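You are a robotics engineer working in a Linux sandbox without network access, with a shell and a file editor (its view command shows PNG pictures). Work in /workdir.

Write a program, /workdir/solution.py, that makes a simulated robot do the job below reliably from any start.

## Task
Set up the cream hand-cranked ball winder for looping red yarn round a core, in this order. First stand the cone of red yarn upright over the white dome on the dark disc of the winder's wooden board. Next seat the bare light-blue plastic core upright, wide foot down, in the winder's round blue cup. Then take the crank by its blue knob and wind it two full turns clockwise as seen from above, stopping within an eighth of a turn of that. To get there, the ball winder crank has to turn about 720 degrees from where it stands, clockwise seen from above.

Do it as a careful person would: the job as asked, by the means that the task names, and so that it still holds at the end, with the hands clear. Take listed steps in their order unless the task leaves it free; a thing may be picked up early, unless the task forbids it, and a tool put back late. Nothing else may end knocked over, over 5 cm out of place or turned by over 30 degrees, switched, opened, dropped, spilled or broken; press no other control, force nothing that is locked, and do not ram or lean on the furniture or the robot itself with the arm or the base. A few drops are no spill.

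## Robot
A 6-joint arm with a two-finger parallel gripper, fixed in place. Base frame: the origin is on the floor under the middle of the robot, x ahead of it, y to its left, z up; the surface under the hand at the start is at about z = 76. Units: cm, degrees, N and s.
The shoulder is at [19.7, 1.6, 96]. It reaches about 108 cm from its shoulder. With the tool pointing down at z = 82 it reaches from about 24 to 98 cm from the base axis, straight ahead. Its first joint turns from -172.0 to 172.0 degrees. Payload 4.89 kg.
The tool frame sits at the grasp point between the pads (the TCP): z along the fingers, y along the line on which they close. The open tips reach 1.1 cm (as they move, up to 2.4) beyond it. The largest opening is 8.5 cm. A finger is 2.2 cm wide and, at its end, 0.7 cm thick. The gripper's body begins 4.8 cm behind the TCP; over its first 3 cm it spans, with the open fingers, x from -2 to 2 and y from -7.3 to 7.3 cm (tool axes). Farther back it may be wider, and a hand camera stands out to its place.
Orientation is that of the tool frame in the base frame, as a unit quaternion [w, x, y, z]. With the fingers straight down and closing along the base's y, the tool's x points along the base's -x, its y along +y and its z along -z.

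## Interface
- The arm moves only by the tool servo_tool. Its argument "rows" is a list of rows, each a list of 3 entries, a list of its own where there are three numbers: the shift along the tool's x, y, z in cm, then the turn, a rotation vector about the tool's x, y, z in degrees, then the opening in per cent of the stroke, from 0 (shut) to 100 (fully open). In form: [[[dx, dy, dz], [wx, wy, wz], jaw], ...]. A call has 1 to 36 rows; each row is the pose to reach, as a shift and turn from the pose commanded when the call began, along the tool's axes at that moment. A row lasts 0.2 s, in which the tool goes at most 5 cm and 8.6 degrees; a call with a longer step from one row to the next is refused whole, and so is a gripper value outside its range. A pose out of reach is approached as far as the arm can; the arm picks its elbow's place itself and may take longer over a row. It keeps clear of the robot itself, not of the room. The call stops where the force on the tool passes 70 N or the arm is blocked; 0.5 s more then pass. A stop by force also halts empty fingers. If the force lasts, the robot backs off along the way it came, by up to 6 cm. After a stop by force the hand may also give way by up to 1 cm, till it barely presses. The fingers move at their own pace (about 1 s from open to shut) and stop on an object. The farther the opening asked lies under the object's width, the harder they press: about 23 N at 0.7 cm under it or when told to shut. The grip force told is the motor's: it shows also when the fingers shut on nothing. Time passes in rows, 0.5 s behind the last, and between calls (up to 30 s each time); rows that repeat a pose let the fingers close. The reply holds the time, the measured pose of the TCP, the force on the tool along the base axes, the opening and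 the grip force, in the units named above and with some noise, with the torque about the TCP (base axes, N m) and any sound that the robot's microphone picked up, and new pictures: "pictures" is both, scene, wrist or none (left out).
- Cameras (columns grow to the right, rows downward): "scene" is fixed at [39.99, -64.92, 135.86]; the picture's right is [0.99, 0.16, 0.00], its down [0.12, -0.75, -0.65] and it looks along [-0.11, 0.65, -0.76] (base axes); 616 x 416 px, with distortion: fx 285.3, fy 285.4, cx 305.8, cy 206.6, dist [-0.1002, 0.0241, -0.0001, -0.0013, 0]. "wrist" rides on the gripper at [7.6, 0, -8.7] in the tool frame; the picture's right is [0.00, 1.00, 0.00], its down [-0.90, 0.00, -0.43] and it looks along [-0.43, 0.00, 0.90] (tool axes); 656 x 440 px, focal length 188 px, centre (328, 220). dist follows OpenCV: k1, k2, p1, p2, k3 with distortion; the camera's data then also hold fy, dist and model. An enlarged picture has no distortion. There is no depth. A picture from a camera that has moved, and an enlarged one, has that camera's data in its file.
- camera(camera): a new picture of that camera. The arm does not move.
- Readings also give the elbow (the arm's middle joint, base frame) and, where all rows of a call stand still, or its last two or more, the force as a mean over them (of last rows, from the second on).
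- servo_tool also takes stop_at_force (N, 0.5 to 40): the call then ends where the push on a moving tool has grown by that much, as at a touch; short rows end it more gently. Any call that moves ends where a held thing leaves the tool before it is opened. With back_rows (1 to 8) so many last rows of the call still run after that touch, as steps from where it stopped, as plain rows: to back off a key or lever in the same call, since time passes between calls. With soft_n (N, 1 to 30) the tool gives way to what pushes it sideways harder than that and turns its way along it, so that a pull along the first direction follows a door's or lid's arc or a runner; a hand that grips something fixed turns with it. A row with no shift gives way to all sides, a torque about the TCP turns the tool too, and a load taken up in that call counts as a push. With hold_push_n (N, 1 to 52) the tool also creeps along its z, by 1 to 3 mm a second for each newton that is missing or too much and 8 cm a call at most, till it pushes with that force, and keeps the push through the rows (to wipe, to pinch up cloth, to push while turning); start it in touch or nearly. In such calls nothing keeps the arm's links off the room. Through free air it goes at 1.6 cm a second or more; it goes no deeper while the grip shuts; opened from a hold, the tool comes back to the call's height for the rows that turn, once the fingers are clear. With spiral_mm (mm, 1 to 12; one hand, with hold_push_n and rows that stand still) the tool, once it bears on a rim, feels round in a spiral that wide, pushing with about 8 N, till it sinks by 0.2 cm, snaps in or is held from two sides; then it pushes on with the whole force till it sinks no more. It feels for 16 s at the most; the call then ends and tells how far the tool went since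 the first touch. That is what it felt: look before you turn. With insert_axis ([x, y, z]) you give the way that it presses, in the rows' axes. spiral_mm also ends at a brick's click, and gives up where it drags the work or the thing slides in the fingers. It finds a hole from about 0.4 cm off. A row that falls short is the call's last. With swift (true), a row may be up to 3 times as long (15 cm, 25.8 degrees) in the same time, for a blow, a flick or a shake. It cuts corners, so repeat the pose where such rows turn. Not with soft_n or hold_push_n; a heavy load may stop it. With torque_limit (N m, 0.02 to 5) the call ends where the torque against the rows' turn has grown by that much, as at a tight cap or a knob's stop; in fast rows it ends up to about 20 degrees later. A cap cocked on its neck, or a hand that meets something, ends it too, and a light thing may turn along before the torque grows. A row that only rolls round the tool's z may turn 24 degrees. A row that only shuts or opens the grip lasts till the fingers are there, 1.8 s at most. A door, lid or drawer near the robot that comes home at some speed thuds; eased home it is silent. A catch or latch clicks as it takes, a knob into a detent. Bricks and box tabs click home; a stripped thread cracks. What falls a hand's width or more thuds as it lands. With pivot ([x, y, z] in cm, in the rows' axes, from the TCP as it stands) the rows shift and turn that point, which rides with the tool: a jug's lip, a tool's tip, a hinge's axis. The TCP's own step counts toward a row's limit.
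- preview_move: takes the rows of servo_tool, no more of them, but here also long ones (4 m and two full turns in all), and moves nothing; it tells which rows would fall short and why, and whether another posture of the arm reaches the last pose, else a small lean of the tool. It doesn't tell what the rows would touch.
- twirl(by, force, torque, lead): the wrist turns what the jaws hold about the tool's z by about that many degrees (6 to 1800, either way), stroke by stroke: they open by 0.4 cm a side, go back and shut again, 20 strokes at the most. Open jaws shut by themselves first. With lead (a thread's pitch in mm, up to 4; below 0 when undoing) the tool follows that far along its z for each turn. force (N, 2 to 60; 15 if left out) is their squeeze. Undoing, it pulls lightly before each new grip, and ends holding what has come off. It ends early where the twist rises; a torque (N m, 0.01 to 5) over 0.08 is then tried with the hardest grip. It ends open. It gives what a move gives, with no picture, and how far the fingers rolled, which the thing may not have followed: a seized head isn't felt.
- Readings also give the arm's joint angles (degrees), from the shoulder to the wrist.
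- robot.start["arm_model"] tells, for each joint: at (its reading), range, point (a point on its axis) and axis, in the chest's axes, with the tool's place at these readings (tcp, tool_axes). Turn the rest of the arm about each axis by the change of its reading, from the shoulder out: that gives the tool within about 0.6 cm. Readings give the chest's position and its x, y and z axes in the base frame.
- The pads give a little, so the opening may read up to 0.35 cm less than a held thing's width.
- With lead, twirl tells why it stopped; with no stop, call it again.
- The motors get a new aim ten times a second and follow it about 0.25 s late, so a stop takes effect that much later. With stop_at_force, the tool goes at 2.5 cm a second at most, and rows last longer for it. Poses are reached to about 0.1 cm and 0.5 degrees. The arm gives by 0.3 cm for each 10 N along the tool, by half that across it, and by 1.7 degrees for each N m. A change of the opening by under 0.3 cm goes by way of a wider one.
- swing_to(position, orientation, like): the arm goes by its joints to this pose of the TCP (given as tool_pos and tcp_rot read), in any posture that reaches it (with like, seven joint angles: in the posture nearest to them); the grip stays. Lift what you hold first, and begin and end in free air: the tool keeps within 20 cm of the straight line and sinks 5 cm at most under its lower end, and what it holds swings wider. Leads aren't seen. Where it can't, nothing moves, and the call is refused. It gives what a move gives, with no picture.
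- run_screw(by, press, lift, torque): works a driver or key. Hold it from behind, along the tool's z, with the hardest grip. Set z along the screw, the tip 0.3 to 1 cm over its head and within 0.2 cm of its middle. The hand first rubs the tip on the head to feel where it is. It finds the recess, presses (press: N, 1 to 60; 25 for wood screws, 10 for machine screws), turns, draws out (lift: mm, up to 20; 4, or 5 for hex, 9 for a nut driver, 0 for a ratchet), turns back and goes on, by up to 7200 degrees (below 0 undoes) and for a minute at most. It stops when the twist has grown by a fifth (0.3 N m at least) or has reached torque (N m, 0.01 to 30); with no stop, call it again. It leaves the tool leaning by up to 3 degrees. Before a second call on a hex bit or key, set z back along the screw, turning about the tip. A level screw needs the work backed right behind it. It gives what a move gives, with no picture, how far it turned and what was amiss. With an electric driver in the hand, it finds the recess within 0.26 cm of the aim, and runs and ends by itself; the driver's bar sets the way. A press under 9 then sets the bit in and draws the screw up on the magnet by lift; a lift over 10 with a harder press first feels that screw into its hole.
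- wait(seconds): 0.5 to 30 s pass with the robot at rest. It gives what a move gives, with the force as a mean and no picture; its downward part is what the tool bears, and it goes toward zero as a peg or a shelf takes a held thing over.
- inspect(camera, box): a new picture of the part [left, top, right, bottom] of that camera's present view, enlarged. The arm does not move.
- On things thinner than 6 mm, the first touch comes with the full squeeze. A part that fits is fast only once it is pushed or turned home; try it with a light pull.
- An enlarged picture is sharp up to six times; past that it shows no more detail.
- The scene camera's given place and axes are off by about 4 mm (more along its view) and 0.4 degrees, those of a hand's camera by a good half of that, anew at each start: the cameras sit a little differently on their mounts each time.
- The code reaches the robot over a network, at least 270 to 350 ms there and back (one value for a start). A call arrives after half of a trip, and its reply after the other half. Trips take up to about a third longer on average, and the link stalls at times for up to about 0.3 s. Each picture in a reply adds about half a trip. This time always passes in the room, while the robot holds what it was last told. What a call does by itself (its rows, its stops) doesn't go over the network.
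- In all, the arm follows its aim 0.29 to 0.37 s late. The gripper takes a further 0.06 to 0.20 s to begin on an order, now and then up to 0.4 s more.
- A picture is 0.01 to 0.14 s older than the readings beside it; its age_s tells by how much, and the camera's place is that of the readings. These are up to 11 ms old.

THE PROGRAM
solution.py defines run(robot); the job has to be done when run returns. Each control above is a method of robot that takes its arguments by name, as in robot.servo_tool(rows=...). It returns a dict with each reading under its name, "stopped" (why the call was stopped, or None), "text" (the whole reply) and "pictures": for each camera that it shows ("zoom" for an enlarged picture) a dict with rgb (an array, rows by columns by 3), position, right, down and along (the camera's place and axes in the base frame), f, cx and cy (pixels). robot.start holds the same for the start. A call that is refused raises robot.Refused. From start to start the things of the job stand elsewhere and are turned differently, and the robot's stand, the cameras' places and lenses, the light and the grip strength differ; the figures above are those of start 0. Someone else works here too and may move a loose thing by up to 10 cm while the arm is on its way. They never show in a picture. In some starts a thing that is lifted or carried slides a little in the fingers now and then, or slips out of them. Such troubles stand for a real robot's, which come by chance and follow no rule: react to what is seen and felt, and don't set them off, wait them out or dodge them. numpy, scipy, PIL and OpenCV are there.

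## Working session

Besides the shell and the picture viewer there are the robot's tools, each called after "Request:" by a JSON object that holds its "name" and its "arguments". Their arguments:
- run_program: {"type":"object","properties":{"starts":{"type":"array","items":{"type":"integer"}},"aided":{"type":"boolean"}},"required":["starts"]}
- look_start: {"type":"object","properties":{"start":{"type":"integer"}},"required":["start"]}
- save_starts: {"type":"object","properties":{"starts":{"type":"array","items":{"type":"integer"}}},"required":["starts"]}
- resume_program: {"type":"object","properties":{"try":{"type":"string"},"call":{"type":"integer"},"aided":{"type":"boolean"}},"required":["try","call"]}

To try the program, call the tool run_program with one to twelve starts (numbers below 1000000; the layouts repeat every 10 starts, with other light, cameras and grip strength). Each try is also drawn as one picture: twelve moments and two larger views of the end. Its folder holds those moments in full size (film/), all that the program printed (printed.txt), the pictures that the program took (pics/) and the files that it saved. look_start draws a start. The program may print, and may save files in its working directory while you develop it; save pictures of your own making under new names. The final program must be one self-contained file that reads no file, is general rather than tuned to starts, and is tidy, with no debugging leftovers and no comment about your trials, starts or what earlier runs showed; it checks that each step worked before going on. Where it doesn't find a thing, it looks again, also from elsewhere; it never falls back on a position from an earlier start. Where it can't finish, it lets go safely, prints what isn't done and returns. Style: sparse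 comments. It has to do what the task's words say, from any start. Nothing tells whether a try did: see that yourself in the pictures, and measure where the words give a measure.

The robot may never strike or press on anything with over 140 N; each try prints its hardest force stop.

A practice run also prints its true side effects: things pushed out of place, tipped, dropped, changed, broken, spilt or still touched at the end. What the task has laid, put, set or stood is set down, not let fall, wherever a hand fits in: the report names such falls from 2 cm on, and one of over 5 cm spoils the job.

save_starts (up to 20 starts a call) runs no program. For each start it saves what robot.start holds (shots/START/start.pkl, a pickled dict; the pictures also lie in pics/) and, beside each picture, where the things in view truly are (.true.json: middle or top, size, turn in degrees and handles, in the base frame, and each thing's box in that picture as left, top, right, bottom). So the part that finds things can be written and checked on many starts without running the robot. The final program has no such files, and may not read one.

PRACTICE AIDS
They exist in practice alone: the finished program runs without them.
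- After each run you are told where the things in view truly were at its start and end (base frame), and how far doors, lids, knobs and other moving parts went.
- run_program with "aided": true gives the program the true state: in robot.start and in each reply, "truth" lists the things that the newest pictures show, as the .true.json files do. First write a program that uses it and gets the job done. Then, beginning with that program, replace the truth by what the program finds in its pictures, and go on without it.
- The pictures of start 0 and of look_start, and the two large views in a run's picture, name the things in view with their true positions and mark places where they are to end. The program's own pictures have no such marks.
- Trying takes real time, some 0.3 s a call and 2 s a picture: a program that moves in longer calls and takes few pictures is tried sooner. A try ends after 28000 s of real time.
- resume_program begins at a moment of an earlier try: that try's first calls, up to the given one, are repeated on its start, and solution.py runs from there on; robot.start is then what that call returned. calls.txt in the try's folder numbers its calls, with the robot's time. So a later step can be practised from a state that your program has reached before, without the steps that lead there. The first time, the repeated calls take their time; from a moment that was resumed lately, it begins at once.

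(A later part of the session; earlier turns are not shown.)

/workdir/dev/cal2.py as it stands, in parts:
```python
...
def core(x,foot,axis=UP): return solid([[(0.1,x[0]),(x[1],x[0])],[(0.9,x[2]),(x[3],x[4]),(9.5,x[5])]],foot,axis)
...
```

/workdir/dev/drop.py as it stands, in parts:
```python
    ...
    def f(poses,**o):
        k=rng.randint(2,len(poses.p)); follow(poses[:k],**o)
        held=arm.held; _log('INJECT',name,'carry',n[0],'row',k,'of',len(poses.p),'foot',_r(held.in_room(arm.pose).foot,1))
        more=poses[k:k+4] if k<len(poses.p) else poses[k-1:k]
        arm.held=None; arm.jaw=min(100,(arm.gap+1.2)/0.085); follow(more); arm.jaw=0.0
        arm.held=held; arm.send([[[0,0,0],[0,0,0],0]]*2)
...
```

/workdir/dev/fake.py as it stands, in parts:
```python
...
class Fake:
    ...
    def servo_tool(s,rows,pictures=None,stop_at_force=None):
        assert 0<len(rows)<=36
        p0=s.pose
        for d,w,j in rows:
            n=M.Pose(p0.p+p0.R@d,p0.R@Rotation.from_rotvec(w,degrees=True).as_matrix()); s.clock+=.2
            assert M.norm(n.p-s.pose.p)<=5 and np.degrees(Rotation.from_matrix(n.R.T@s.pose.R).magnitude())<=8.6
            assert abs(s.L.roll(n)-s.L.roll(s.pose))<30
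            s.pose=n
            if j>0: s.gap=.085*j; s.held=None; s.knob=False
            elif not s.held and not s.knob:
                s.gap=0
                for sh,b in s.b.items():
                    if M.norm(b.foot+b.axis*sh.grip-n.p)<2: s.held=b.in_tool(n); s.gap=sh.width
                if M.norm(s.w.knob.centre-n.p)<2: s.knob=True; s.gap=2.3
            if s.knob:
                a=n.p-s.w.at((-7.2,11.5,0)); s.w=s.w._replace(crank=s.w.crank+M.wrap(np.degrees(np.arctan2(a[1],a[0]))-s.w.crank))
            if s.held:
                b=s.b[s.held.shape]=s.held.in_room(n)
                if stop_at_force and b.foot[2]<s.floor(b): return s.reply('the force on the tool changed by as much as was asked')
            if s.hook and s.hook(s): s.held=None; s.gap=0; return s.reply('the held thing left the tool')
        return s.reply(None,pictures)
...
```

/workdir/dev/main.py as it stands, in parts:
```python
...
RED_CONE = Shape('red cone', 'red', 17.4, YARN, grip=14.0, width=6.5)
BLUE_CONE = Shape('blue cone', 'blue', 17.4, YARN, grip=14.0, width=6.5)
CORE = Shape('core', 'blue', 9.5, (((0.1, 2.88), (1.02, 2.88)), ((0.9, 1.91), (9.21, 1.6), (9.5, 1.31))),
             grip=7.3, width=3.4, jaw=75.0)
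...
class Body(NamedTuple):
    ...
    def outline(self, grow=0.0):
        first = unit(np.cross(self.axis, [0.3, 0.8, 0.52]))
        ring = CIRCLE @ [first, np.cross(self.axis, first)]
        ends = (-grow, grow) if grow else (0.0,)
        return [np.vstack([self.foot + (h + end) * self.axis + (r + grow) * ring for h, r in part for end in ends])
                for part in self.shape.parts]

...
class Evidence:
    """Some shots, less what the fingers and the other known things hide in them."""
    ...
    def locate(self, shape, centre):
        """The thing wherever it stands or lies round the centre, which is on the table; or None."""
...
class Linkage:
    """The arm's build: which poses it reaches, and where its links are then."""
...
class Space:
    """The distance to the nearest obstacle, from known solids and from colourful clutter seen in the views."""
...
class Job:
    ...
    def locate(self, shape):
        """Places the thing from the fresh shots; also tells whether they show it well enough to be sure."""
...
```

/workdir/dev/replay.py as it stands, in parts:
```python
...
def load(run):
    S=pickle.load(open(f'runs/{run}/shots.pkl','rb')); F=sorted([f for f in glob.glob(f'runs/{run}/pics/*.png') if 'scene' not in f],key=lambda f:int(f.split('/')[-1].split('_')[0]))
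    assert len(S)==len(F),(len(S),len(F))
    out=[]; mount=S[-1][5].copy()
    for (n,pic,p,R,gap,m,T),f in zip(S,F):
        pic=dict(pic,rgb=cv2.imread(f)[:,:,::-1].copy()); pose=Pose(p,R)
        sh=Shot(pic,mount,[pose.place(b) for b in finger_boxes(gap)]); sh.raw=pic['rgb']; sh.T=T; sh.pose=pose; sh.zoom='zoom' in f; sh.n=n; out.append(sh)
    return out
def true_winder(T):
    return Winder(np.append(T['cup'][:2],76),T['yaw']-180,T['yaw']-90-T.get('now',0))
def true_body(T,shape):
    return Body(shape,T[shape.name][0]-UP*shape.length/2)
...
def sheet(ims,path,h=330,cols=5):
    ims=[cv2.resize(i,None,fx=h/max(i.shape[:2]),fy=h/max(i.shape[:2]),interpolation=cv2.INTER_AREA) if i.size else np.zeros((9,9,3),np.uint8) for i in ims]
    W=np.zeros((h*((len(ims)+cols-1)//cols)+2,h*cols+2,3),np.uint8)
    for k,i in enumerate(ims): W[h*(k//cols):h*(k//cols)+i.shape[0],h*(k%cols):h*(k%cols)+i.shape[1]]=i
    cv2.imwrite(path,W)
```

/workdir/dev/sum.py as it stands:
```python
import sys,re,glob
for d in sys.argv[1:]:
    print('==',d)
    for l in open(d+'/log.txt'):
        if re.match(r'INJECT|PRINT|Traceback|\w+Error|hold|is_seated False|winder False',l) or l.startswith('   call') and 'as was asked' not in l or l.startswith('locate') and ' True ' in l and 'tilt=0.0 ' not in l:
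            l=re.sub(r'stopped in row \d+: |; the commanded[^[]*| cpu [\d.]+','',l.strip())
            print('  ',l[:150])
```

Request:
{"name": "run_program", "arguments": {"starts": [30,31,32,33,34,35,36,37], "aided": true}}

```text
start 30: the program ran to its end; ended at 153 s after 56 calls; force stops 0; side effects: feed cone tipped; feed cone was dropped, not set down; small yarn cone was let fall 13 cm into its place; picture: runs/012_start30/film.png
truly, at the start (base frame, cm): small yarn cone middle [38.2, -30.7, 84.7], turned -135.0 degrees; ball winder cone seat top [66.1, -29.3, 77.8], turned 135.0 degrees; ball winder core middle [88.9, -27.5, 80.7], turned 82.0 degrees; ball winder chuck top [56.0, -22.1, 81.4], turned 135.0 degrees; ball winder crank middle [61.5, -6.4, 82.3], turned to 0.0 degrees (shut 0.0, open 360.0); small yarn cone middle [47.9, -36.6, 84.7], turned 135.0 degrees; spool winder guide arm middle [54.4, -59.4, 89.0], turned to 0.0 degrees (shut 0.0, open 75.0); ball winder guide arm middle [45.9, -16.3, 86.8], turned to 0.0 degrees (shut 0.0, open 75.0); ball winder chuck middle [56.0, -22.1, 81.1], turned to 0.0 degrees (shut 0.0, open 360.0); spool winder cord middle [28.6, -63.2, 76.6]; spool winder chuck middle [60.1, -68.6, 83.5], turned to -0.0 degrees (shut 0.0, open 360.0)
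truly, at the end (base frame, cm): small yarn cone middle [61.2, -42.2, 79.5], turned -170.0 degrees; ball winder cone seat top [66.1, -29.3, 77.8], turned 135.0 degrees; ball winder core middle [88.9, -27.5, 80.7], turned 82.0 degrees; ball winder chuck top [56.0, -22.1, 81.4], turned 135.0 degrees; ball winder crank middle [61.5, -6.4, 82.3], turned to 0.0 degrees (shut 0.0, open 360.0); spool winder run key middle [65.1, -58.0, 82.4], slid to -0.0 (shut 0.0, open 0.2); spool winder guide arm middle [54.5, -59.4, 89.0], turned to 0.0 degrees (shut 0.0, open 75.0); full spool middle [82.7, -57.3, 81.1], turned 135.0 degrees; small yarn cone middle [47.9, -36.6, 84.7], turned 135.0 degrees; spool winder chuck middle [60.1, -68.6, 83.5], turned to -0.0 degrees (shut 0.0, open 360.0); spool winder middle [65.1, -67.9, 80.8], turned 135.0 degrees; empty spool middle [92.6, -57.3, 81.1], turned 135.0 degrees; ball winder chuck middle [56.0, -22.1, 81.1], turned to 0.0 degrees (shut 0.0, open 360.0); empty spool middle [96.9, -64.3, 81.1], turned 135.0 degrees; ball winder guide arm middle [45.9, -16.3, 86.8], turned to 0.0 degrees (shut 0.0, open 75.0); desk lamp middle [49.4, -89.0, 98.8], turned 45.0 degrees
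truly, parts that move: ball winder crank turns from 0 (shut) to 360 (open) degrees: 0 at the start, 0 to 0 on the way, 0 at the end; spool winder guide arm turns from 0 (shut) to 75 (open) degrees: 0 at the start, 0 to 0 on the way, 0 at the end; ball winder guide arm turns from 0 (shut) to 75 (open) degrees: 0 at the start, 0 to 0 on the way, 0 at the end; ball winder chuck turns from 0 (shut) to 360 (open) degrees: 0 at the start, 0 to 0 on the way, 0 at the end; spool winder chuck turns from 0 (shut) to 360 (open) degrees: -0 at the start, -0 to -0 on the way, -0 at the end; spool winder run key slides from 0 (shut) to 2 (open) mm: -0 at the start, -0 to -0 on the way, -0 at the end; counter zero key slides from 0 (shut) to 2 (open) mm: -0 at the start, -0 to -0 on the way, -0 at the end
Trying again: the red cone slipped out.
Trying again: there is no way within reach.
Stopped: out of reach. Not done: stand the red cone over the dome; seat the core in the cup; wind the crank two turns.
The hand could not be taken clear: out of reach.

start 31: the program ran to its end; ended at 133 s after 46 calls; force stops 0; side effects: feed cone tipped; feed cone was dropped, not set down; small yarn cone was let fall 12 cm into its place; picture: runs/012_start31/film.png
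truly, at the start (base frame, cm): small yarn cone middle [36.1, -77.2, 84.7], turned 2.0 degrees; ball winder cone seat top [57.5, -49.0, 77.8], turned 180.0 degrees; ball winder core middle [83.9, -24.4, 80.7], turned 117.0 degrees; ball winder chuck top [45.2, -51.0, 81.4], turned 180.0 degrees; ball winder crank middle [38.0, -36.0, 82.3], turned to 0.0 degrees (shut 0.0, open 360.0); ball winder chuck middle [45.2, -51.0, 81.1], turned to 0.0 degrees (shut 0.0, open 360.0); ball winder guide arm middle [34.0, -54.0, 86.8], turned to 0.0 degrees (shut 0.0, open 75.0)
truly, at the end (base frame, cm): small yarn cone middle [75.3, -59.0, 79.5], turned 71.0 degrees; ball winder cone seat top [57.5, -49.0, 77.8], turned 180.0 degrees; ball winder core middle [83.9, -24.4, 80.7], turned 117.0 degrees; ball winder chuck top [45.2, -51.0, 81.4], turned 180.0 degrees; ball winder crank middle [38.0, -36.0, 82.3], turned to 0.0 degrees (shut 0.0, open 360.0); full spool middle [89.0, -57.0, 81.1], turned 180.0 degrees; spool winder run key middle [77.0, -70.0, 82.4], slid to -0.0 (shut 0.0, open 0.2); small yarn cone middle [55.0, -60.7, 84.8], turned 180.0 degrees; counter zero key middle [83.5, -70.0, 82.4], slid to -0.0 (shut 0.0, open 0.2); spool winder guide arm middle [70.5, -78.6, 89.0], turned to 0.0 degrees (shut 0.0, open 75.0); empty spool middle [96.0, -50.0, 81.1], turned 180.0 degrees; spool winder chuck middle [81.0, -81.0, 83.5], turned to -0.0 degrees (shut 0.0, open 360.0); spool winder middle [84.0, -77.0, 80.8], turned 180.0 degrees; ball winder chuck middle [45.2, -51.0, 81.1], turned to 0.0 degrees (shut 0.0, open 360.0); empty spool middle [104.0, -52.0, 81.1], turned 180.0 degrees; ball winder guide arm middle [34.0, -54.0, 86.8], turned to 0.0 degrees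 (shut 0.0, open 75.0)
truly, parts that move: ball winder crank turns from 0 (shut) to 360 (open) degrees: 0 at the start, 0 to 0 on the way, 0 at the end; ball winder chuck turns from 0 (shut) to 360 (open) degrees: 0 at the start, 0 to 0 on the way, 0 at the end; ball winder guide arm turns from 0 (shut) to 75 (open) degrees: 0 at the start, 0 to 0 on the way, 0 at the end; spool winder guide arm turns from 0 (shut) to 75 (open) degrees: 0 at the start, 0 to 0 on the way, 0 at the end; spool winder run key slides from 0 (shut) to 2 (open) mm: -0 at the start, -0 to -0 on the way, -0 at the end; counter zero key slides from 0 (shut) to 2 (open) mm: -0 at the start, -0 to -0 on the way, -0 at the end; spool winder chuck turns from 0 (shut) to 360 (open) degrees: -0 at the start, -0 to -0 on the way, -0 at the end
Trying again: the red cone slipped out.
Stopped: the red cone is out of reach. Not done: stand the red cone over the dome; seat the core in the cup; wind the crank two turns.

start 32: the program ran to its end; ended at 503 s after 172 calls; force stops 0; side effects: none; picture: runs/012_start32/film.png
truly, at the start (base frame, cm): small yarn cone middle [37.3, -25.3, 84.7], turned -176.0 degrees; ball winder cone seat top [66.1, -22.3, 77.8], turned 135.0 degrees; ball winder core middle [84.3, -24.0, 80.7], turned 128.0 degrees; ball winder chuck top [56.0, -15.0, 81.4], turned 135.0 degrees; ball winder crank middle [61.5, 0.7, 82.3], turned to 0.0 degrees (shut 0.0, open 360.0); ball winder guide arm middle [45.9, -9.2, 86.8], turned to 0.0 degrees (shut 0.0, open 75.0); ball winder chuck middle [56.0, -15.0, 81.1], turned to 0.0 degrees (shut 0.0, open 360.0); small yarn cone middle [49.3, -30.9, 84.7], turned 135.0 degrees; spool winder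 guide arm middle [54.4, -52.3, 89.0], turned to 0.0 degrees (shut 0.0, open 75.0)
truly, at the end (base frame, cm): small yarn cone middle [66.2, -22.3, 86.5], turned -167.0 degrees; ball winder core middle [55.9, -15.0, 86.1], turned 128.0 degrees; ball winder chuck top [56.0, -15.0, 81.4], turned 135.0 degrees; ball winder crank middle [61.5, 0.8, 82.3], turned to 718.9 degrees (shut 0.0, open 360.0); ball winder guide arm middle [45.9, -9.2, 86.8], turned to 0.0 degrees (shut 0.0, open 75.0); ball winder chuck middle [56.0, -15.0, 81.1], turned to 2875.8 degrees (shut 0.0, open 360.0); small yarn cone middle [49.3, -30.9, 84.7], turned 135.0 degrees
truly, parts that move: ball winder crank turns from 0 (shut) to 360 (open) degrees: 0 at the start, -0.9 to 718.9 on the way, 718.9 at the end; ball winder guide arm turns from 0 (shut) to 75 (open) degrees: 0 at the start, 0 to 0 on the way, 0 at the end; ball winder chuck turns from 0 (shut) to 360 (open) degrees: 0 at the start, -3.6 to 2875.8 on the way, 2875.8 at the end; spool winder guide arm turns from 0 (shut) to 75 (open) degrees: 0 at the start, 0 to 0 on the way, 0 at the end; spool winder run key slides from 0 (shut) to 2 (open) mm: -0 at the start, -0 to -0 on the way, -0 at the end; counter zero key slides from 0 (shut) to 2 (open) mm: -0 at the start, -0 to -0 on the way, -0 at the end; spool winder chuck turns from 0 (shut) to 360 (open) degrees: -0 at the start, -0 to -0 on the way, -0 at the end; desk lamp switch slides from 0 (shut) to 2 (open) mm: -0 at the start, -0 to -0 on the way, -0 at the end
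Trying again: the red cone slipped out.
Trying again: the core slipped out.
Trying again: the core slipped out.
Done: the crank has turned 719 degrees.

start 33: the program ran to its end; ended at 330 s after 133 calls; force stops 0; side effects: none; picture: runs/012_start33/film.png
truly, at the start (base frame, cm): small yarn cone middle [38.5, -32.2, 84.7], turned -35.0 degrees; ball winder cone seat top [66.1, -29.3, 77.8], turned 135.0 degrees; ball winder core middle [82.2, -28.4, 80.7], turned -149.0 degrees; ball winder chuck top [56.0, -22.1, 81.4], turned 135.0 degrees; ball winder crank middle [61.5, -6.4, 82.3], turned to 0.0 degrees (shut 0.0, open 360.0); ball winder guide arm middle [45.9, -16.3, 86.8], turned to 0.0 degrees (shut 0.0, open 75.0); ball winder chuck middle [56.0, -22.1, 81.1], turned to 0.0 degrees (shut 0.0, open 360.0)
truly, at the end (base frame, cm): small yarn cone middle [66.0, -29.6, 86.5], turned -5.0 degrees; ball winder cone seat top [66.1, -29.3, 77.8], turned 135.0 degrees; ball winder core middle [66.4, -21.9, 80.8], turned 14.0 degrees; ball winder chuck top [56.0, -22.1, 81.4], turned 135.0 degrees; ball winder crank middle [61.5, -6.4, 82.3], turned to 0.1 degrees (shut 0.0, open 360.0); ball winder chuck middle [56.0, -22.1, 81.1], turned to 0.6 degrees (shut 0.0, open 360.0); ball winder guide arm middle [45.9, -16.3, 86.8], turned to 0.0 degrees (shut 0.0, open 75.0); small yarn cone middle [57.3, -46.0, 84.7], turned 135.0 degrees; full spool middle [82.7, -57.3, 81.1], turned 135.0 degrees; spool winder run key middle [65.1, -58.0, 82.4], slid to -0.0 (shut 0.0, open 0.2); spool winder guide arm middle [54.4, -59.4, 89.0], turned to 0.0 degrees (shut 0.0, open 75.0)
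truly, parts that move: ball winder crank turns from 0 (shut) to 360 (open) degrees: 0 at the start, 0 to 0.1 on the way, 0.1 at the end; ball winder guide arm turns from 0 (shut) to 75 (open) degrees: 0 at the start, 0 to 0 on the way, 0 at the end; ball winder chuck turns from 0 (shut) to 360 (open) degrees: 0 at the start, 0 to 0.6 on the way, 0.6 at the end; spool winder guide arm turns from 0 (shut) to 75 (open) degrees: 0 at the start, 0 to 0 on the way, 0 at the end; spool winder run key slides from 0 (shut) to 2 (open) mm: -0 at the start, -0 to -0 on the way, -0 at the end; counter zero key slides from 0 (shut) to 2 (open) mm: -0 at the start, -0 to -0 on the way, -0 at the end; spool winder chuck turns from 0 (shut) to 360 (open) degrees: -0 at the start, -0 to -0 on the way, -0 at the end
Trying again: the red cone slipped out.
Trying again: the core slipped out.
Trying again: the core does not stay in place.
Stopped: out of reach. Not done: seat the core in the cup; wind the crank two turns.
The hand could not be taken clear: out of reach.

start 34: the program ran to its end; ended at 439 s after 154 calls; force stops 0; side effects: none; picture: runs/012_start34/film.png
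truly, at the start (base frame, cm): small yarn cone middle [45.0, -44.3, 84.7], turned -133.0 degrees; ball winder cone seat top [66.1, -29.3, 77.8], turned 135.0 degrees; ball winder core middle [73.5, -47.4, 80.7], turned 114.0 degrees; ball winder chuck top [56.0, -22.1, 81.4], turned 135.0 degrees; ball winder crank middle [61.5, -6.4, 82.3], turned to 0.0 degrees (shut 0.0, open 360.0); ball winder guide arm middle [45.9, -16.3, 86.8], turned to 0.0 degrees (shut 0.0, open 75.0); ball winder chuck middle [56.0, -22.1, 81.1], turned to 0.0 degrees (shut 0.0, open 360.0); small yarn cone middle [57.3, -46.0, 84.7], turned 135.0 degrees; spool winder guide arm middle [54.4, -59.4, 89.0], turned to 0.0 degrees (shut 0.0, open 75.0)
truly, at the end (base frame, cm): small yarn cone middle [66.0, -29.5, 86.5], turned -34.0 degrees; ball winder core middle [55.9, -22.1, 86.1], turned 0.0 degrees; ball winder chuck top [56.0, -22.1, 81.4], turned 135.0 degrees; ball winder crank middle [61.5, -6.3, 82.3], turned to 719.1 degrees (shut 0.0, open 360.0); ball winder guide arm middle [45.9, -16.3, 86.8], turned to 0.0 degrees (shut 0.0, open 75.0); ball winder chuck middle [56.0, -22.1, 81.1], turned to 2876.5 degrees (shut 0.0, open 360.0); small yarn cone middle [57.3, -46.0, 84.7], turned 135.0 degrees; spool winder guide arm middle [54.4, -59.4, 89.0], turned to 0.0 degrees (shut 0.0, open 75.0)
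truly, parts that move: ball winder crank turns from 0 (shut) to 360 (open) degrees: 0 at the start, -9.7 to 719.1 on the way, 719.1 at the end; ball winder guide arm turns from 0 (shut) to 75 (open) degrees: 0 at the start, 0 to 0 on the way, 0 at the end; ball winder chuck turns from 0 (shut) to 360 (open) degrees: 0 at the start, -38.7 to 2876.5 on the way, 2876.5 at the end; spool winder guide arm turns from 0 (shut) to 75 (open) degrees: 0 at the start, 0 to 0 on the way, 0 at the end; spool winder run key slides from 0 (shut) to 2 (open) mm: -0 at the start, -0 to -0 on the way, -0 at the end; counter zero key slides from 0 (shut) to 2 (open) mm: -0 at the start, -0 to -0 on the way, -0 at the end; spool winder chuck turns from 0 (shut) to 360 (open) degrees: -0 at the start, -0 to -0 on the way, -0 at the end
Trying again: the red cone slipped out.
Trying again: the core slipped out.
Done: the crank has turned 719 degrees.

start 35: the program ran to its end; ended at 224 s after 105 calls; force stops 0; side effects: feed cone tipped; feed cone was dropped, not set down; small yarn cone was let fall 12 cm into its place; picture: runs/012_start35/film.png
truly, at the start (base frame, cm): small yarn cone middle [40.3, -36.5, 84.7], turned 16.0 degrees; ball winder cone seat top [66.1, -29.3, 77.8], turned 135.0 degrees; ball winder core middle [87.5, -40.3, 80.7], turned 32.0 degrees; ball winder chuck top [56.0, -22.1, 81.4], turned 135.0 degrees; ball winder crank middle [61.5, -6.4, 82.3], turned to 0.0 degrees (shut 0.0, open 360.0); ball winder guide arm middle [45.9, -16.3, 86.8], turned to 0.0 degrees (shut 0.0, open 75.0)
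truly, at the end (base frame, cm): small yarn cone middle [76.1, -47.1, 79.5], turned 40.0 degrees; ball winder cone seat top [66.1, -29.3, 77.8], turned 135.0 degrees; ball winder core middle [87.5, -40.3, 80.7], turned 32.0 degrees; ball winder chuck top [56.0, -22.1, 81.4], turned 135.0 degrees; ball winder crank middle [61.5, -6.4, 82.3], turned to 0.0 degrees (shut 0.0, open 360.0); full spool middle [82.7, -57.3, 81.1], turned 135.0 degrees; spool winder run key middle [65.1, -58.0, 82.4], slid to -0.0 (shut 0.0, open 0.2); small yarn cone middle [55.9, -44.5, 84.7], turned 135.0 degrees; counter zero key middle [69.6, -62.6, 82.4], slid to -0.0 (shut 0.0, open 0.2); empty spool middle [92.6, -57.3, 81.1], turned 135.0 degrees; spool winder guide arm middle [54.4, -59.4, 89.0], turned to 0.0 degrees (shut 0.0, open 75.0); empty spool middle [96.9, -64.3, 81.1], turned 135.0 degrees; spool winder chuck middle [60.1, -68.6, 83.5], turned to -0.0 degrees (shut 0.0, open 360.0); spool winder middle [65.1, -67.9, 80.8], turned 135.0 degrees; ball winder chuck middle [56.0, -22.1, 81.1], turned to 0.0 degrees (shut 0.0, open 360.0)
truly, parts that move: ball winder crank turns from 0 (shut) to 360 (open) degrees: 0 at the start, 0 to 0 on the way, 0 at the end; ball winder guide arm turns from 0 (shut) to 75 (open) degrees: 0 at the start, 0 to 0 on the way, 0 at the end; ball winder chuck turns from 0 (shut) to 360 (open) degrees: 0 at the start, 0 to 0 on the way, 0 at the end; spool winder guide arm turns from 0 (shut) to 75 (open) degrees: 0 at the start, 0 to 0 on the way, 0 at the end; spool winder run key slides from 0 (shut) to 2 (open) mm: -0 at the start, -0 to -0 on the way, -0 at the end; counter zero key slides from 0 (shut) to 2 (open) mm: -0 at the start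, -0 to -0 on the way, -0 at the end; spool winder chuck turns from 0 (shut) to 360 (open) degrees: -0 at the start, -0 to -0 on the way, -0 at the end
Trying again: the red cone slipped out.
Trying again: the red cone slipped out.
Stopped: the red cone is out of reach. Not done: stand the red cone over the dome; seat the core in the cup; wind the crank two turns.

start 36: the program ran to its end; ended at 521 s after 190 calls; force stops 0; side effects: none; picture: runs/012_start36/film.png
truly, at the start (base frame, cm): small yarn cone middle [40.2, -30.9, 84.7], turned 57.0 degrees; ball winder cone seat top [69.6, -25.8, 77.8], turned 135.0 degrees; ball winder core middle [90.0, -14.9, 80.7], turned -67.0 degrees; ball winder chuck top [59.5, -18.5, 81.4], turned 135.0 degrees; ball winder crank middle [65.1, -2.8, 82.3], turned to 0.0 degrees (shut 0.0, open 360.0); spool winder plug middle [13.7, -57.3, 82.8], turned 135.0 degrees; desk lamp plug middle [20.5, -64.1, 82.8], turned 135.0 degrees; small yarn cone middle [52.9, -34.5, 84.7], turned 135.0 degrees; spool winder cord middle [32.1, -59.7, 76.6]; spool winder guide arm middle [58.0, -55.9, 89.0], turned to 0.0 degrees (shut 0.0, open 75.0); desk lamp cord middle [29.0, -67.2, 76.7]; ball winder guide arm middle [49.5, -12.7, 86.8], turned to 0.0 degrees (shut 0.0, open 75.0)
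truly, at the end (base frame, cm): small yarn cone middle [69.7, -25.7, 86.5], turned 81.0 degrees; ball winder core middle [59.4, -18.5, 86.1], turned -105.0 degrees; ball winder chuck top [59.5, -18.5, 81.4], turned 135.0 degrees; ball winder crank middle [65.0, -2.8, 82.3], turned to 718.9 degrees (shut 0.0, open 360.0); ball winder guide arm middle [49.5, -12.7, 86.8], turned to 0.0 degrees (shut 0.0, open 75.0); ball winder chuck middle [59.5, -18.5, 81.1], turned to 2875.7 degrees (shut 0.0, open 360.0); small yarn cone middle [52.9, -34.5, 84.7], turned 135.0 degrees; spool winder guide arm middle [58.0, -55.9, 89.0], turned to 0.0 degrees (shut 0.0, open 75.0)
truly, parts that move: ball winder crank turns from 0 (shut) to 360 (open) degrees: 0 at the start, 0 to 718.9 on the way, 718.9 at the end; spool winder guide arm turns from 0 (shut) to 75 (open) degrees: 0 at the start, 0 to 0 on the way, 0 at the end; ball winder guide arm turns from 0 (shut) to 75 (open) degrees: 0 at the start, 0 to 0 on the way, 0 at the end; ball winder chuck turns from 0 (shut) to 360 (open) degrees: 0 at the start, 0 to 2875.7 on the way, 2875.7 at the end; spool winder run key slides from 0 (shut) to 2 (open) mm: -0 at the start, -0 to -0 on the way, -0 at the end; spool winder chuck turns from 0 (shut) to 360 (open) degrees: -0 at the start, -0 to -0 on the way, -0 at the end; counter zero key slides from 0 (shut) to 2 (open) mm: -0 at the start, -0 to -0 on the way, -0 at the end
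Trying again: the red cone slid in the fingers.
Trying again: the red cone slipped out.
Trying again: the core slipped out.
Done: the crank has turned 719 degrees.

start 37: the program ran to its end; ended at 506 s after 210 calls; force stops 0; side effects: none; picture: runs/012_start37/film.png
truly, at the start (base frame, cm): small yarn cone middle [39.2, -33.0, 84.7], turned -58.0 degrees; ball winder cone seat top [69.6, -25.8, 77.8], turned 135.0 degrees; ball winder core middle [93.3, -30.5, 80.7], turned 93.0 degrees; ball winder chuck top [59.5, -18.5, 81.4], turned 135.0 degrees; ball winder crank middle [65.1, -2.8, 82.3], turned to 0.0 degrees (shut 0.0, open 360.0); ball winder guide arm middle [49.5, -12.7, 86.8], turned to 0.0 degrees (shut 0.0, open 75.0); small yarn cone middle [58.7, -40.3, 84.7], turned 135.0 degrees; ball winder chuck middle [59.5, -18.5, 81.1], turned to 0.0 degrees (shut 0.0, open 360.0); spool winder guide arm middle [58.0, -55.9, 89.0], turned to 0.0 degrees (shut 0.0, open 75.0); spool winder run key middle [68.6, -54.4, 82.4], slid to -0.0 (shut 0.0, open 0.2)
truly, at the end (base frame, cm): small yarn cone middle [69.5, -25.6, 86.5], turned 96.0 degrees; ball winder cone seat top [69.6, -25.8, 77.8], turned 135.0 degrees; ball winder core middle [59.3, -18.6, 86.1], turned 66.0 degrees; ball winder chuck top [59.5, -18.5, 81.4], turned 135.0 degrees; ball winder crank middle [65.0, -2.8, 82.3], turned to 719.4 degrees (shut 0.0, open 360.0); ball winder guide arm middle [49.5, -12.7, 86.8], turned to 0.0 degrees (shut 0.0, open 75.0); ball winder chuck middle [59.5, -18.5, 81.1], turned to 2877.6 degrees (shut 0.0, open 360.0); small yarn cone middle [58.3, -40.2, 84.7], turned 143.0 degrees; spool winder guide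 arm middle [58.0, -55.9, 89.0], turned to 0.0 degrees (shut 0.0, open 75.0)
truly, parts that move: ball winder crank turns from 0 (shut) to 360 (open) degrees: 0 at the start, -2.9 to 719.4 on the way, 719.4 at the end; ball winder guide arm turns from 0 (shut) to 75 (open) degrees: 0 at the start, 0 to 0 on the way, 0 at the end; ball winder chuck turns from 0 (shut) to 360 (open) degrees: 0 at the start, -11.6 to 2877.6 on the way, 2877.6 at the end; spool winder guide arm turns from 0 (shut) to 75 (open) degrees: 0 at the start, 0 to 0 on the way, 0 at the end; spool winder run key slides from 0 (shut) to 2 (open) mm: -0 at the start, -0 to -0 on the way, -0 at the end; counter zero key slides from 0 (shut) to 2 (open) mm: -0 at the start, -0 to -0 on the way, -0 at the end; spool winder chuck turns from 0 (shut) to 360 (open) degrees: -0 at the start, -0 to -0 on the way, -0 at the end; desk lamp switch slides from 0 (shut) to 2 (open) mm: -0 at the start, -0 to -0 on the way, -0 at the end
Trying again: the red cone slipped out.
Done: the crank has turned 719 degrees.
```

```bash
cd /workdir; python3 dev/sum.py runs/012_start3{0,1,3,5}; grep -h INJECT runs/012_start3{2,4,6,7}/log.txt
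```

```text
== runs/012_start30
   hold [38.1, -30.6, 90.0] az=15 lean=0
   INJECT red cone carry 1 row 28 of 33 foot [58.2, -29.6, 84.7]
   PRINT Trying again: the red cone slipped out.
   locate red cone [15, 16] red cone c=[61.1, -42.3, 79.5] tilt=93.4 ERR=[-0.06, -0.13, 0.02] truetilt=94 True [0.91] [0.91, 0.9, 0.9, 0.44]
   locate red cone [15, 16, 17] red cone c=[61.2, -42.3, 79.5] tilt=93.2 ERR=[-0.02, -0.13, 0.01] truetilt=94 True [0.89] [0.89, 0.89, 0.88, 0.88]
   hold [64.2, -46.7, 79.2] az=118 lean=29
   hold [64.2, -46.5, 79.3] az=119 lean=29
   hold [64.2, -46.6, 79.3] az=-60 lean=33
   PRINT Trying again: there is no way within reach.
   call 55 t 151.9 None ['out of reach, approached as far as the arm can: row 3 (row 3: joint 3 at its end (1 is at the shoulder); short by 0.8 cm and 0.
   PRINT Stopped: out of reach. Not done: stand the red cone over the dome; seat the core in the cup; wind the crank two turns.
   call 56 t 153.1 None ['out of reach, approached as far as the arm can: row 1 (row 1: joint 3 at its end (1 is at the shoulder); short by 0.6 cm and 0.
   PRINT The hand could not be taken clear: out of reach.
== runs/012_start31
   hold [36.2, -77.2, 90.0] az=-165 lean=0
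   INJECT red cone carry 2 row 2 of 12 foot [64.1, -53.7, 82.9]
   PRINT Trying again: the red cone slipped out.
   locate red cone [17, 18] red cone c=[75.6, -59.1, 79.6] tilt=94.5 ERR=[0.35, -0.12, 0.13] truetilt=94 True [0.8] [0.8, 0.8, 0.79, 0.39]
   locate red cone [17, 18, 19] red cone c=[75.3, -59.0, 79.7] tilt=93.9 ERR=[-0.01, -0.0, 0.21] truetilt=94 True [0.85] [0.85, 0.85, 0.84, 0.47]
   PRINT Stopped: the red cone is out of reach. Not done: stand the red cone over the dome; seat the core in the cup; wind the crank two turns.
== runs/012_start33
   hold [38.4, -32.3, 90.0] az=30 lean=0
   INJECT red cone carry 1 row 7 of 16 foot [46.7, -32.5, 80.4]
   PRINT Trying again: the red cone slipped out.
   hold [47.7, -32.4, 90.0] az=-105 lean=0
   hold [82.1, -28.7, 83.3] az=45 lean=0
   hold [79.8, -36.9, 83.3] az=45 lean=0
   INJECT core carry 2 row 8 of 8 foot [55.9, -22.2, 85.4]
   PRINT Trying again: the core slipped out.
   locate core [33, 34] core c=[66.3, -22.1, 80.9] tilt=118.1 ERR=[-0.07, -0.15, 0.1] truetilt=118 True [0.93] [0.93, 0.93, 0.81, 0.72]
   hold [68.2, -23.3, 80.0] az=-40 lean=48
   hold [67.2, -22.8, 79.5] az=-40 lean=57
   hold [67.3, -22.9, 79.8] az=-40 lean=57
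   hold [67.2, -22.9, 79.7] az=-41 lean=58
   hold [68.1, -23.3, 79.9] az=-40 lean=48
   hold [67.2, -22.8, 79.5] az=-41 lean=58
   hold [67.6, -23.1, 79.6] az=-41 lean=58
   hold [67.1, -22.9, 79.5] az=-39 lean=58
   PRINT Trying again: the core does not stay in place.
   call 132 t 328.5 None ['out of reach, approached as far as the arm can: row 6 (row 6: joint 3 at its end (1 is at the shoulder); short by 0.9 cm and 0
   PRINT Stopped: out of reach. Not done: seat the core in the cup; wind the crank two turns.
   call 133 t 329.7 None ['out of reach, approached as far as the arm can: row 1 (row 1: joint 3 at its end (1 is at the shoulder); short by 0.7 cm and 0
   PRINT The hand could not be taken clear: out of reach.
== runs/012_start35
   hold [40.4, -36.6, 90.1] az=60 lean=0
   INJECT red cone carry 2 row 8 of 9 foot [66.1, -29.3, 83.3]
   PRINT Trying again: the red cone slipped out.
   locate red cone [17, 18] red cone c=[66.2, -29.2, 86.7] tilt=0.2 ERR=[0.01, -0.1, 0.24] truetilt=0 True [0.9] [0.9, 0.9, 0.89, 0.72]
   hold [66.2, -29.2, 92.0] az=-74 lean=0
   call 95 t 198.1 the held thing left the tool[] [68.34, -32.03, 102.3] [-0.1, 0.5, 0.8] gap 1.79
   PRINT Trying again: the red cone slipped out.
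   locate red cone [27, 28] red cone c=[76.0, -47.1, 79.8] tilt=93.6 ERR=[-0.07, -0.01, 0.27] truetilt=94 True [0.87] [0.87, 0.35, 0.33, 0.26]
   PRINT Stopped: the red cone is out of reach. Not done: stand the red cone over the dome; seat the core in the cup; wind the crank two turns.
INJECT red cone carry 1 row 28 of 31 foot [60.8, -28.9, 84.8]
INJECT red cone carry 1 row 5 of 16 foot [47.8, -39.7, 80.0]
INJECT core carry 2 row 5 of 8 foot [55.4, -24.9, 85.5]
INJECT red cone carry 1 row 17 of 31 foot [53.9, -20.2, 84.8]
INJECT core carry 1 row 2 of 23 foot [88.5, -14.5, 79.0]
INJECT red cone carry 2 row 4 of 9 foot [64.8, -27.6, 83.3]
INJECT core carry 2 row 3 of 9 foot [65.4, -16.4, 85.2]
```

```bash
cd /workdir; python3 - <<'E'
import sys; sys.path.insert(0,'dev')
from replay import *
ims=[]
for n in (30,31,33,35):
    F=sorted([f for f in glob.glob(f'runs/012_start{n}/pics/*wrist.png')],key=lambda f:int(f.split('/')[-1].split('_')[0]))
    ims.append(cv2.imread(F[-1]))
W=np.vstack([np.hstack(ims[:2]),np.hstack(ims[2:])]); cv2.imwrite('/tmp/a.png',W)
E
```

```text
(no output)
```

View /tmp/a.png

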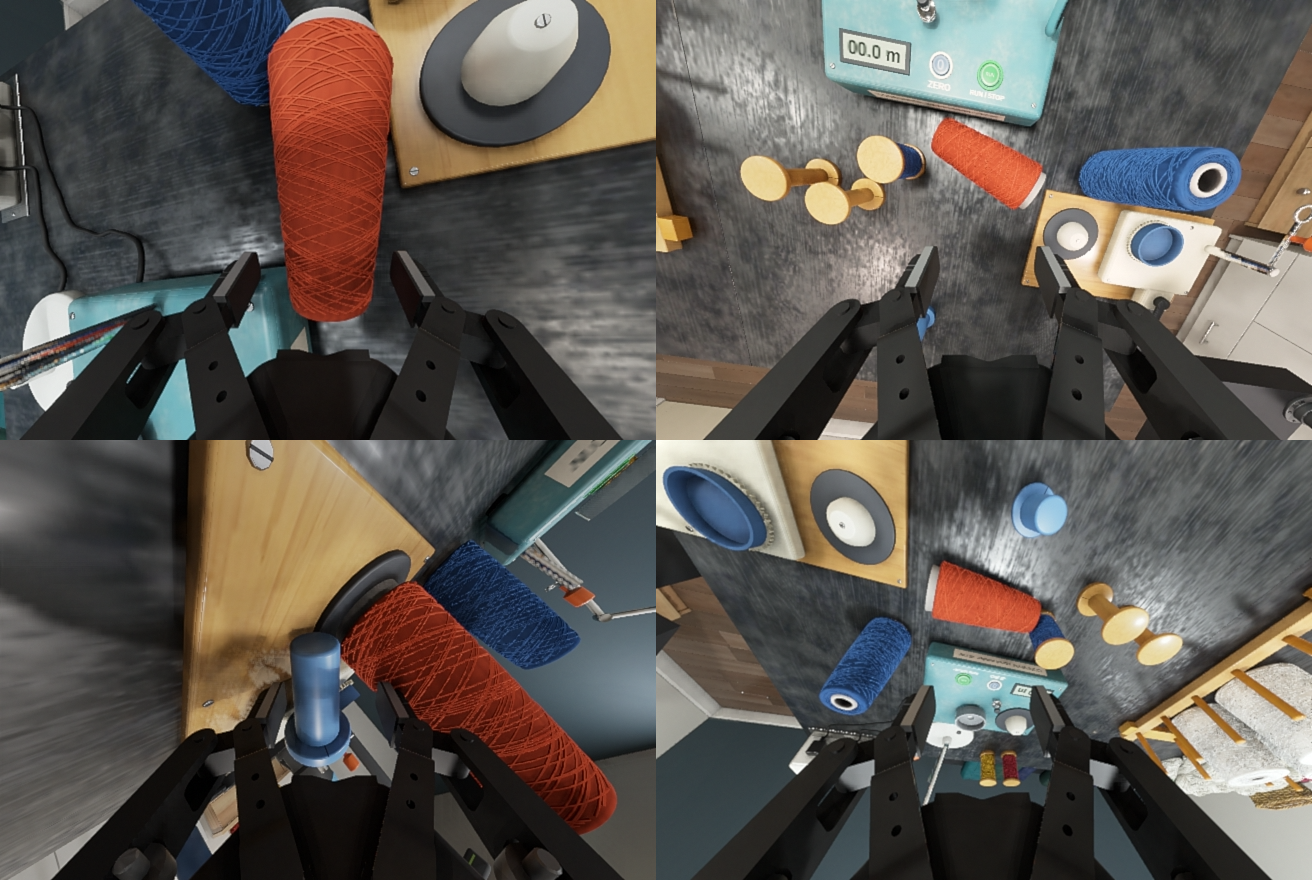

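```bash
cd /workdir; sed -n '/PRINT Trying/,$p' runs/012_start35/log.txt | sed -E 's/stopped in row [0-9]+: //; s/; the commanded[^[]*//; s/the force on the tool changed by as much as was asked/touch/; s/ cpu.*//' | cut -c1-190 | head -48; echo; sed -n '/^hold .64.2, -46.7/,$p' runs/012_start30/log.txt | cut -c1-190 | head; echo;  sed -n '/^hold .68.2/,$p' runs/012_start33/log.txt | grep -v route | cut -c1-150 | head -12
```

```text
PRINT Trying again: the red cone slipped out.
  route [66.0, -30.0, 100.0] [[66.0, -30.0, 100.0], [66.0, -29.0, 100.0], [65.0, -21.0, 101.0], [65.0, -21.0, 101.0]]
look_at [66.0, -29.0, 80.0] from [65.0, -21.0, 101.0] az=100 lean=30 shot 17 call 36
locate red cone [17] red cone c=[66.2, -29.4, 86.7] tilt=3.1 ERR=[0.03, -0.27, 0.21] truetilt=0 False [0.63] [0.92, 0.91, 0.9, 0.84]
  route [65.0, -21.0, 101.0] [[65.0, -21.0, 101.0], [65.0, -22.0, 102.0], [65.0, -38.0, 108.0], [65.0, -38.0, 108.0]]
look_at [66.0, -29.0, 87.0] from [65.0, -38.0, 108.0] az=-100 lean=30 shot 18 call 38
locate red cone [17, 18] red cone c=[66.2, -29.2, 86.7] tilt=0.2 ERR=[0.01, -0.1, 0.24] truetilt=0 True [0.9] [0.9, 0.9, 0.89, 0.72]
hold [66.2, -29.2, 92.0] az=-74 lean=0
  route [65.0, -38.0, 108.0] [[65.0, -38.0, 108.0], [65.0, -37.0, 107.0], [66.0, -29.0, 101.0], [66.0, -29.0, 101.0]]
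recheck call 41 red cone c=[66.2, -29.2, 86.7] tilt=0.2 ERR=[-0.04, -0.13, 0.24] truetilt=0 [0.97, 0.97, 0.96]
recheck call 46 red cone c=[66.2, -29.1, 86.7] tilt=0.2 ERR=[-0.01, -0.03, 0.24] truetilt=0 [0.99, 0.99, 0.79, 0.73]
picked call 47 gap 6.44 29.2 held [-0.11, -0.0, 14.09] [0.002, -0.0, -1.0]
load call 50 [-0.12, -0.0, 14.0] [0.006, 0.0, -1.0] red cone c=[66.1, -29.2, 89.3] tilt=0.3 ERR=[-0.0, -0.05, 0.28] truetilt=0 [0.99, 0.99, 0.79, 0.73] gap 6.44
setting [66.1, -29.4, 91.9] az=-75 lean=0
  route [66.0, -29.0, 95.0] [[66.0, -29.0, 97.0], [68.0, -21.0, 97.0], [68.0, -21.0, 97.0], [68.0, -21.0, 97.0]]
load call 53 [2.42, 0.0, 16.49] [-0.124, -0.0, -0.992] red cone c=[67.5, -22.0, 89.4] tilt=7.7 ERR=[0.19, 2.87, 1.72] truetilt=23 [0.99, 0.99, 0.79, 0.73] gap 5.79
setting [66.1, -29.1, 94.5] az=-90 lean=7
  route [68.0, -21.0, 97.0] [[68.0, -21.0, 99.0], [68.0, -21.0, 99.0], [66.0, -29.0, 100.0], [66.0, -29.0, 100.0]]
   call 55 t 140.8 touch[] [66.1, -29.13, 99.96] [-0.1, -0.2, 0.1] gap 5.77
setting [66.1, -29.1, 94.5] az=-90 lean=7
  route [66.0, -29.0, 100.0] [[66.0, -29.0, 100.0], [68.0, -37.0, 100.0], [68.0, -38.0, 100.0], [68.0, -38.0, 100.0]]
load call 59 [2.2, 0.0, 18.75] [-0.05, -0.0, -0.999] red cone c=[67.6, -38.3, 89.8] tilt=4.4 ERR=[0.77, 1.29, 0.07] truetilt=9 [0.99, 0.99, 0.79, 0.73] gap 5.77
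setting [66.1, -28.2, 96.7] az=-90 lean=3
  route [68.0, -38.0, 100.0] [[68.0, -38.0, 100.0], [68.0, -37.0, 100.0], [66.0, -28.0, 102.0], [66.0, -28.0, 102.0]]
   call 65 t 157.2 touch[] [66.1, -28.22, 99.93] [0.5, -0.1, 0.1] gap 5.77
   call 68 t 161.3 touch[] [66.62, -28.18, 99.91] [-0.3, -1.1, -0.3] gap 5.77
   call 72 t 166.7 touch[] [66.33, -27.84, 99.91] [0.3, 0.0, 0.2] gap 5.77
   call 75 t 170.6 touch[] [66.19, -27.62, 99.9] [0.4, -0.8, -1.2] gap 5.77
   call 78 t 174.8 touch[] [65.88, -28.01, 99.91] [0.3, 0.2, -0.7] gap 5.77
   call 82 t 180.0 touch[] [65.77, -28.12, 99.94] [0.2, 0.3, -1.5] gap 5.77
   call 86 t 185.3 touch[] [65.93, -28.41, 99.93] [0.6, -0.2, -1.8] gap 5.77
   call 90 t 190.4 touch[] [66.06, -28.6, 99.93] [0.0, 0.8, -1.6] gap 5.77
   call 93 t 194.4 touch[] [66.23, -28.48, 99.91] [-0.1, -0.3, -0.8] gap 5.77
setting [66.1, -28.2, 96.7] az=-90 lean=3
  route [66.0, -28.0, 102.0] [[66.0, -28.0, 102.0], [70.0, -35.0, 102.0], [71.0, -36.0, 102.0], [71.0, -36.0, 102.0]]
   call 95 t 198.1 the held thing left the tool[] [68.34, -32.03, 102.3] [-0.1, 0.5, 0.8] gap 1.79
PRINT Trying again: the red cone slipped out.
  route [68.0, -32.0, 103.0] [[68.0, -32.0, 103.0], [67.0, -32.0, 103.0], [60.0, -36.0, 101.0], [60.0, -36.0, 101.0]]
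look_at [68.0, -33.0, 80.0] from [60.0, -36.0, 101.0] az=-160 lean=30 shot 27 call 100
locate red cone [27] red cone c=[75.8, -47.1, 80.0] tilt=93.9 ERR=[-0.26, 0.03, 0.46] truetilt=94 False [0.53] [0.77, 0.75, 0.67, 0.61]
  route [60.0, -36.0, 101.0] [[60.0, -36.0, 101.0], [62.0, -37.0, 101.0], [78.0, -44.0, 103.0], [78.0, -44.0, 103.0]]
look_at [76.0, -47.0, 80.0] from [78.0, -44.0, 103.0] az=60 lean=15 shot 28 call 102
locate red cone [27, 28] red cone c=[76.0, -47.1, 79.8] tilt=93.6 ERR=[-0.07, -0.01, 0.27] truetilt=94 True [0.87] [0.87, 0.35, 0.33, 0.26]
PRINT Stopped: the red cone is out of reach. Not done: stand the red cone over the dome; seat the core in the cup; wind the crank two turns.

hold [64.2, -46.7, 79.2] az=118 lean=29 cpu 0.2
  route [59.0, -40.0, 102.0] [[59.0, -40.0, 102.0], [68.0, -44.0, 90.0], [66.0, -48.0, 88.0], [66.0, -48.0, 88.0]] cpu 0.1
recheck call 42 red cone c=[61.1, -42.2, 79.7] tilt=93.5 ERR=[-0.06, -0.03, 0.16] truetilt=94 [0.99, 0.99, 0.98, 0.97] cpu 0.2
   call 45 t 131.2 stopped in row 18: the force on the tool changed by as much as was asked; the commanded pose now lies on the row's line, as far along as the tool got [] [64.44, -46.68, 81
recheck call 46 red cone c=[61.1, -42.2, 79.6] tilt=93.5 ERR=[-0.09, -0.02, 0.15] truetilt=94 [0.99, 0.99, 0.96, 0.93] cpu 0.3
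hold [64.2, -46.5, 79.3] az=119 lean=29 cpu 0.2
  route [66.0, -48.0, 88.0] [[66.0, -48.0, 88.0], [66.0, -48.0, 88.0], [66.0, -48.0, 88.0], [66.0, -48.0, 88.0]] cpu 0.1
recheck call 49 red cone c=[61.2, -42.3, 79.7] tilt=93.7 ERR=[-0.04, -0.05, 0.21] truetilt=94 [0.99, 0.99, 0.98, 0.98] cpu 0.2
   call 52 t 145.8 stopped in row 16: the force on the tool changed by as much as was asked; the commanded pose now lies on the row's line, as far along as the tool got [] [64.82, -46.78, 81
recheck call 53 red cone c=[61.1, -42.2, 79.7] tilt=93.7 ERR=[-0.06, -0.04, 0.16] truetilt=94 [0.99, 0.99, 0.97, 0.91] cpu 0.3

hold [68.2, -23.3, 80.0] az=-40 lean=48 cpu 0.2
recheck call 91 core c=[65.3, -21.6, 80.7] tilt=116.8 ERR=[-1.14, 0.27, -0.12] truetilt=118 [0.94, 0.94, 0.93, 0.92] cpu 0.2
hold [67.2, -22.8, 79.5] az=-40 lean=57 cpu 0.2
recheck call 93 core c=[65.5, -21.9, 80.7] tilt=116.7 ERR=[-0.93, 0.03, -0.1] truetilt=118 [0.93, 0.93, 0.93, 0.93] cpu 0.4
   call 97 t 254.3 stopped in row 16: the force on the tool changed by as much as was asked; the commanded pose now lies on the row's line, as far alo
recheck call 98 core c=[65.4, -21.7, 81.0] tilt=117.4 ERR=[-1.0, 0.15, 0.17] truetilt=118 [0.93, 0.93, 0.93, 0.93] cpu 0.3
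hold [67.3, -22.9, 79.8] az=-40 lean=57 cpu 0.4
recheck call 101 core c=[65.5, -21.8, 80.9] tilt=117.2 ERR=[-0.91, 0.1, 0.07] truetilt=118 [0.93, 0.93, 0.93, 0.93] cpu 0.3
   call 103 t 267.9 stopped in row 17: the force on the tool changed by as much as was asked; the commanded pose now lies on the row's line, as far al
recheck call 104 core c=[65.3, -21.7, 80.9] tilt=117.6 ERR=[-1.1, 0.2, 0.13] truetilt=118 [0.93, 0.92, 0.92, 0.91] cpu 0.2
hold [67.2, -22.9, 79.7] az=-41 lean=58 cpu 0.3
recheck call 107 core c=[65.6, -21.9, 80.7] tilt=117.1 ERR=[-0.81, 0.02, -0.07] truetilt=118 [0.94, 0.93, 0.93, 0.93] cpu 0.2
```

```bash
cd /workdir; wc -l dev/main.py; cat > dev/t11.py <<'E'
import sys; sys.path.insert(0,'dev')
from replay import *
def scene(run,upto=None):
    S=load(run); 
    if upto: S=[s for s in S if s.n<=upto]
    st=pickle.load(open(f'shots/{int(run.split("start")[1])%40}/start.pkl','rb'))
    W=true_winder(S[-1].T); views=[s for s in S if not s.zoom]
    return S,st,W,views
if __name__=='__main__':
    ims=[]
    for run,upto in (('012_start30',40),('012_start31',None),('012_start35',None)):
        S,st,W,views=scene(run,upto)
        blue=true_body(S[-1].T,BLUE_CONE); core=true_body(S[-1].T,CORE)
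        red=Evidence(views[-2:],[W.cup,W.knob,blue,core]).locate(RED_CONE,W.origin)
        solids=W.solids()+blue.outline()+core.outline()
        sp=Space(Linkage(st),W.origin,solids,red.outline(.5),views[-5:])
        h=(sp.distance==0).sum(-1); im=cv2.applyColorMap(np.clip(h*14,0,255).astype(np.uint8),cv2.COLORMAP_JET); im=cv2.resize(im,None,fx=4,fy=4,interpolation=0)
        cv2.polylines(im,[cv2.convexHull(np.rint(((red.outline()[0]-sp.corner)[:,1::-1]+.5)*4).astype(np.int32))],True,(255,255,255))
        ims.append(im[40:460,140:560])
    S=load('012_start35')
    for n in (53,59):
        ims.append([s for s in S if s.n==n][-1].raw[:,:,::-1])
    v=scene('012_start30',40)[3][-1]; m=v.raw.copy(); m[v.mask['vivid']]=(255,0,255); ims.append(m[:,:,::-1])
    sheet(ims,'/tmp/a.png',h=420,cols=3)
E
python3 dev/t11.py
```

```text
1172 dev/main.py
```

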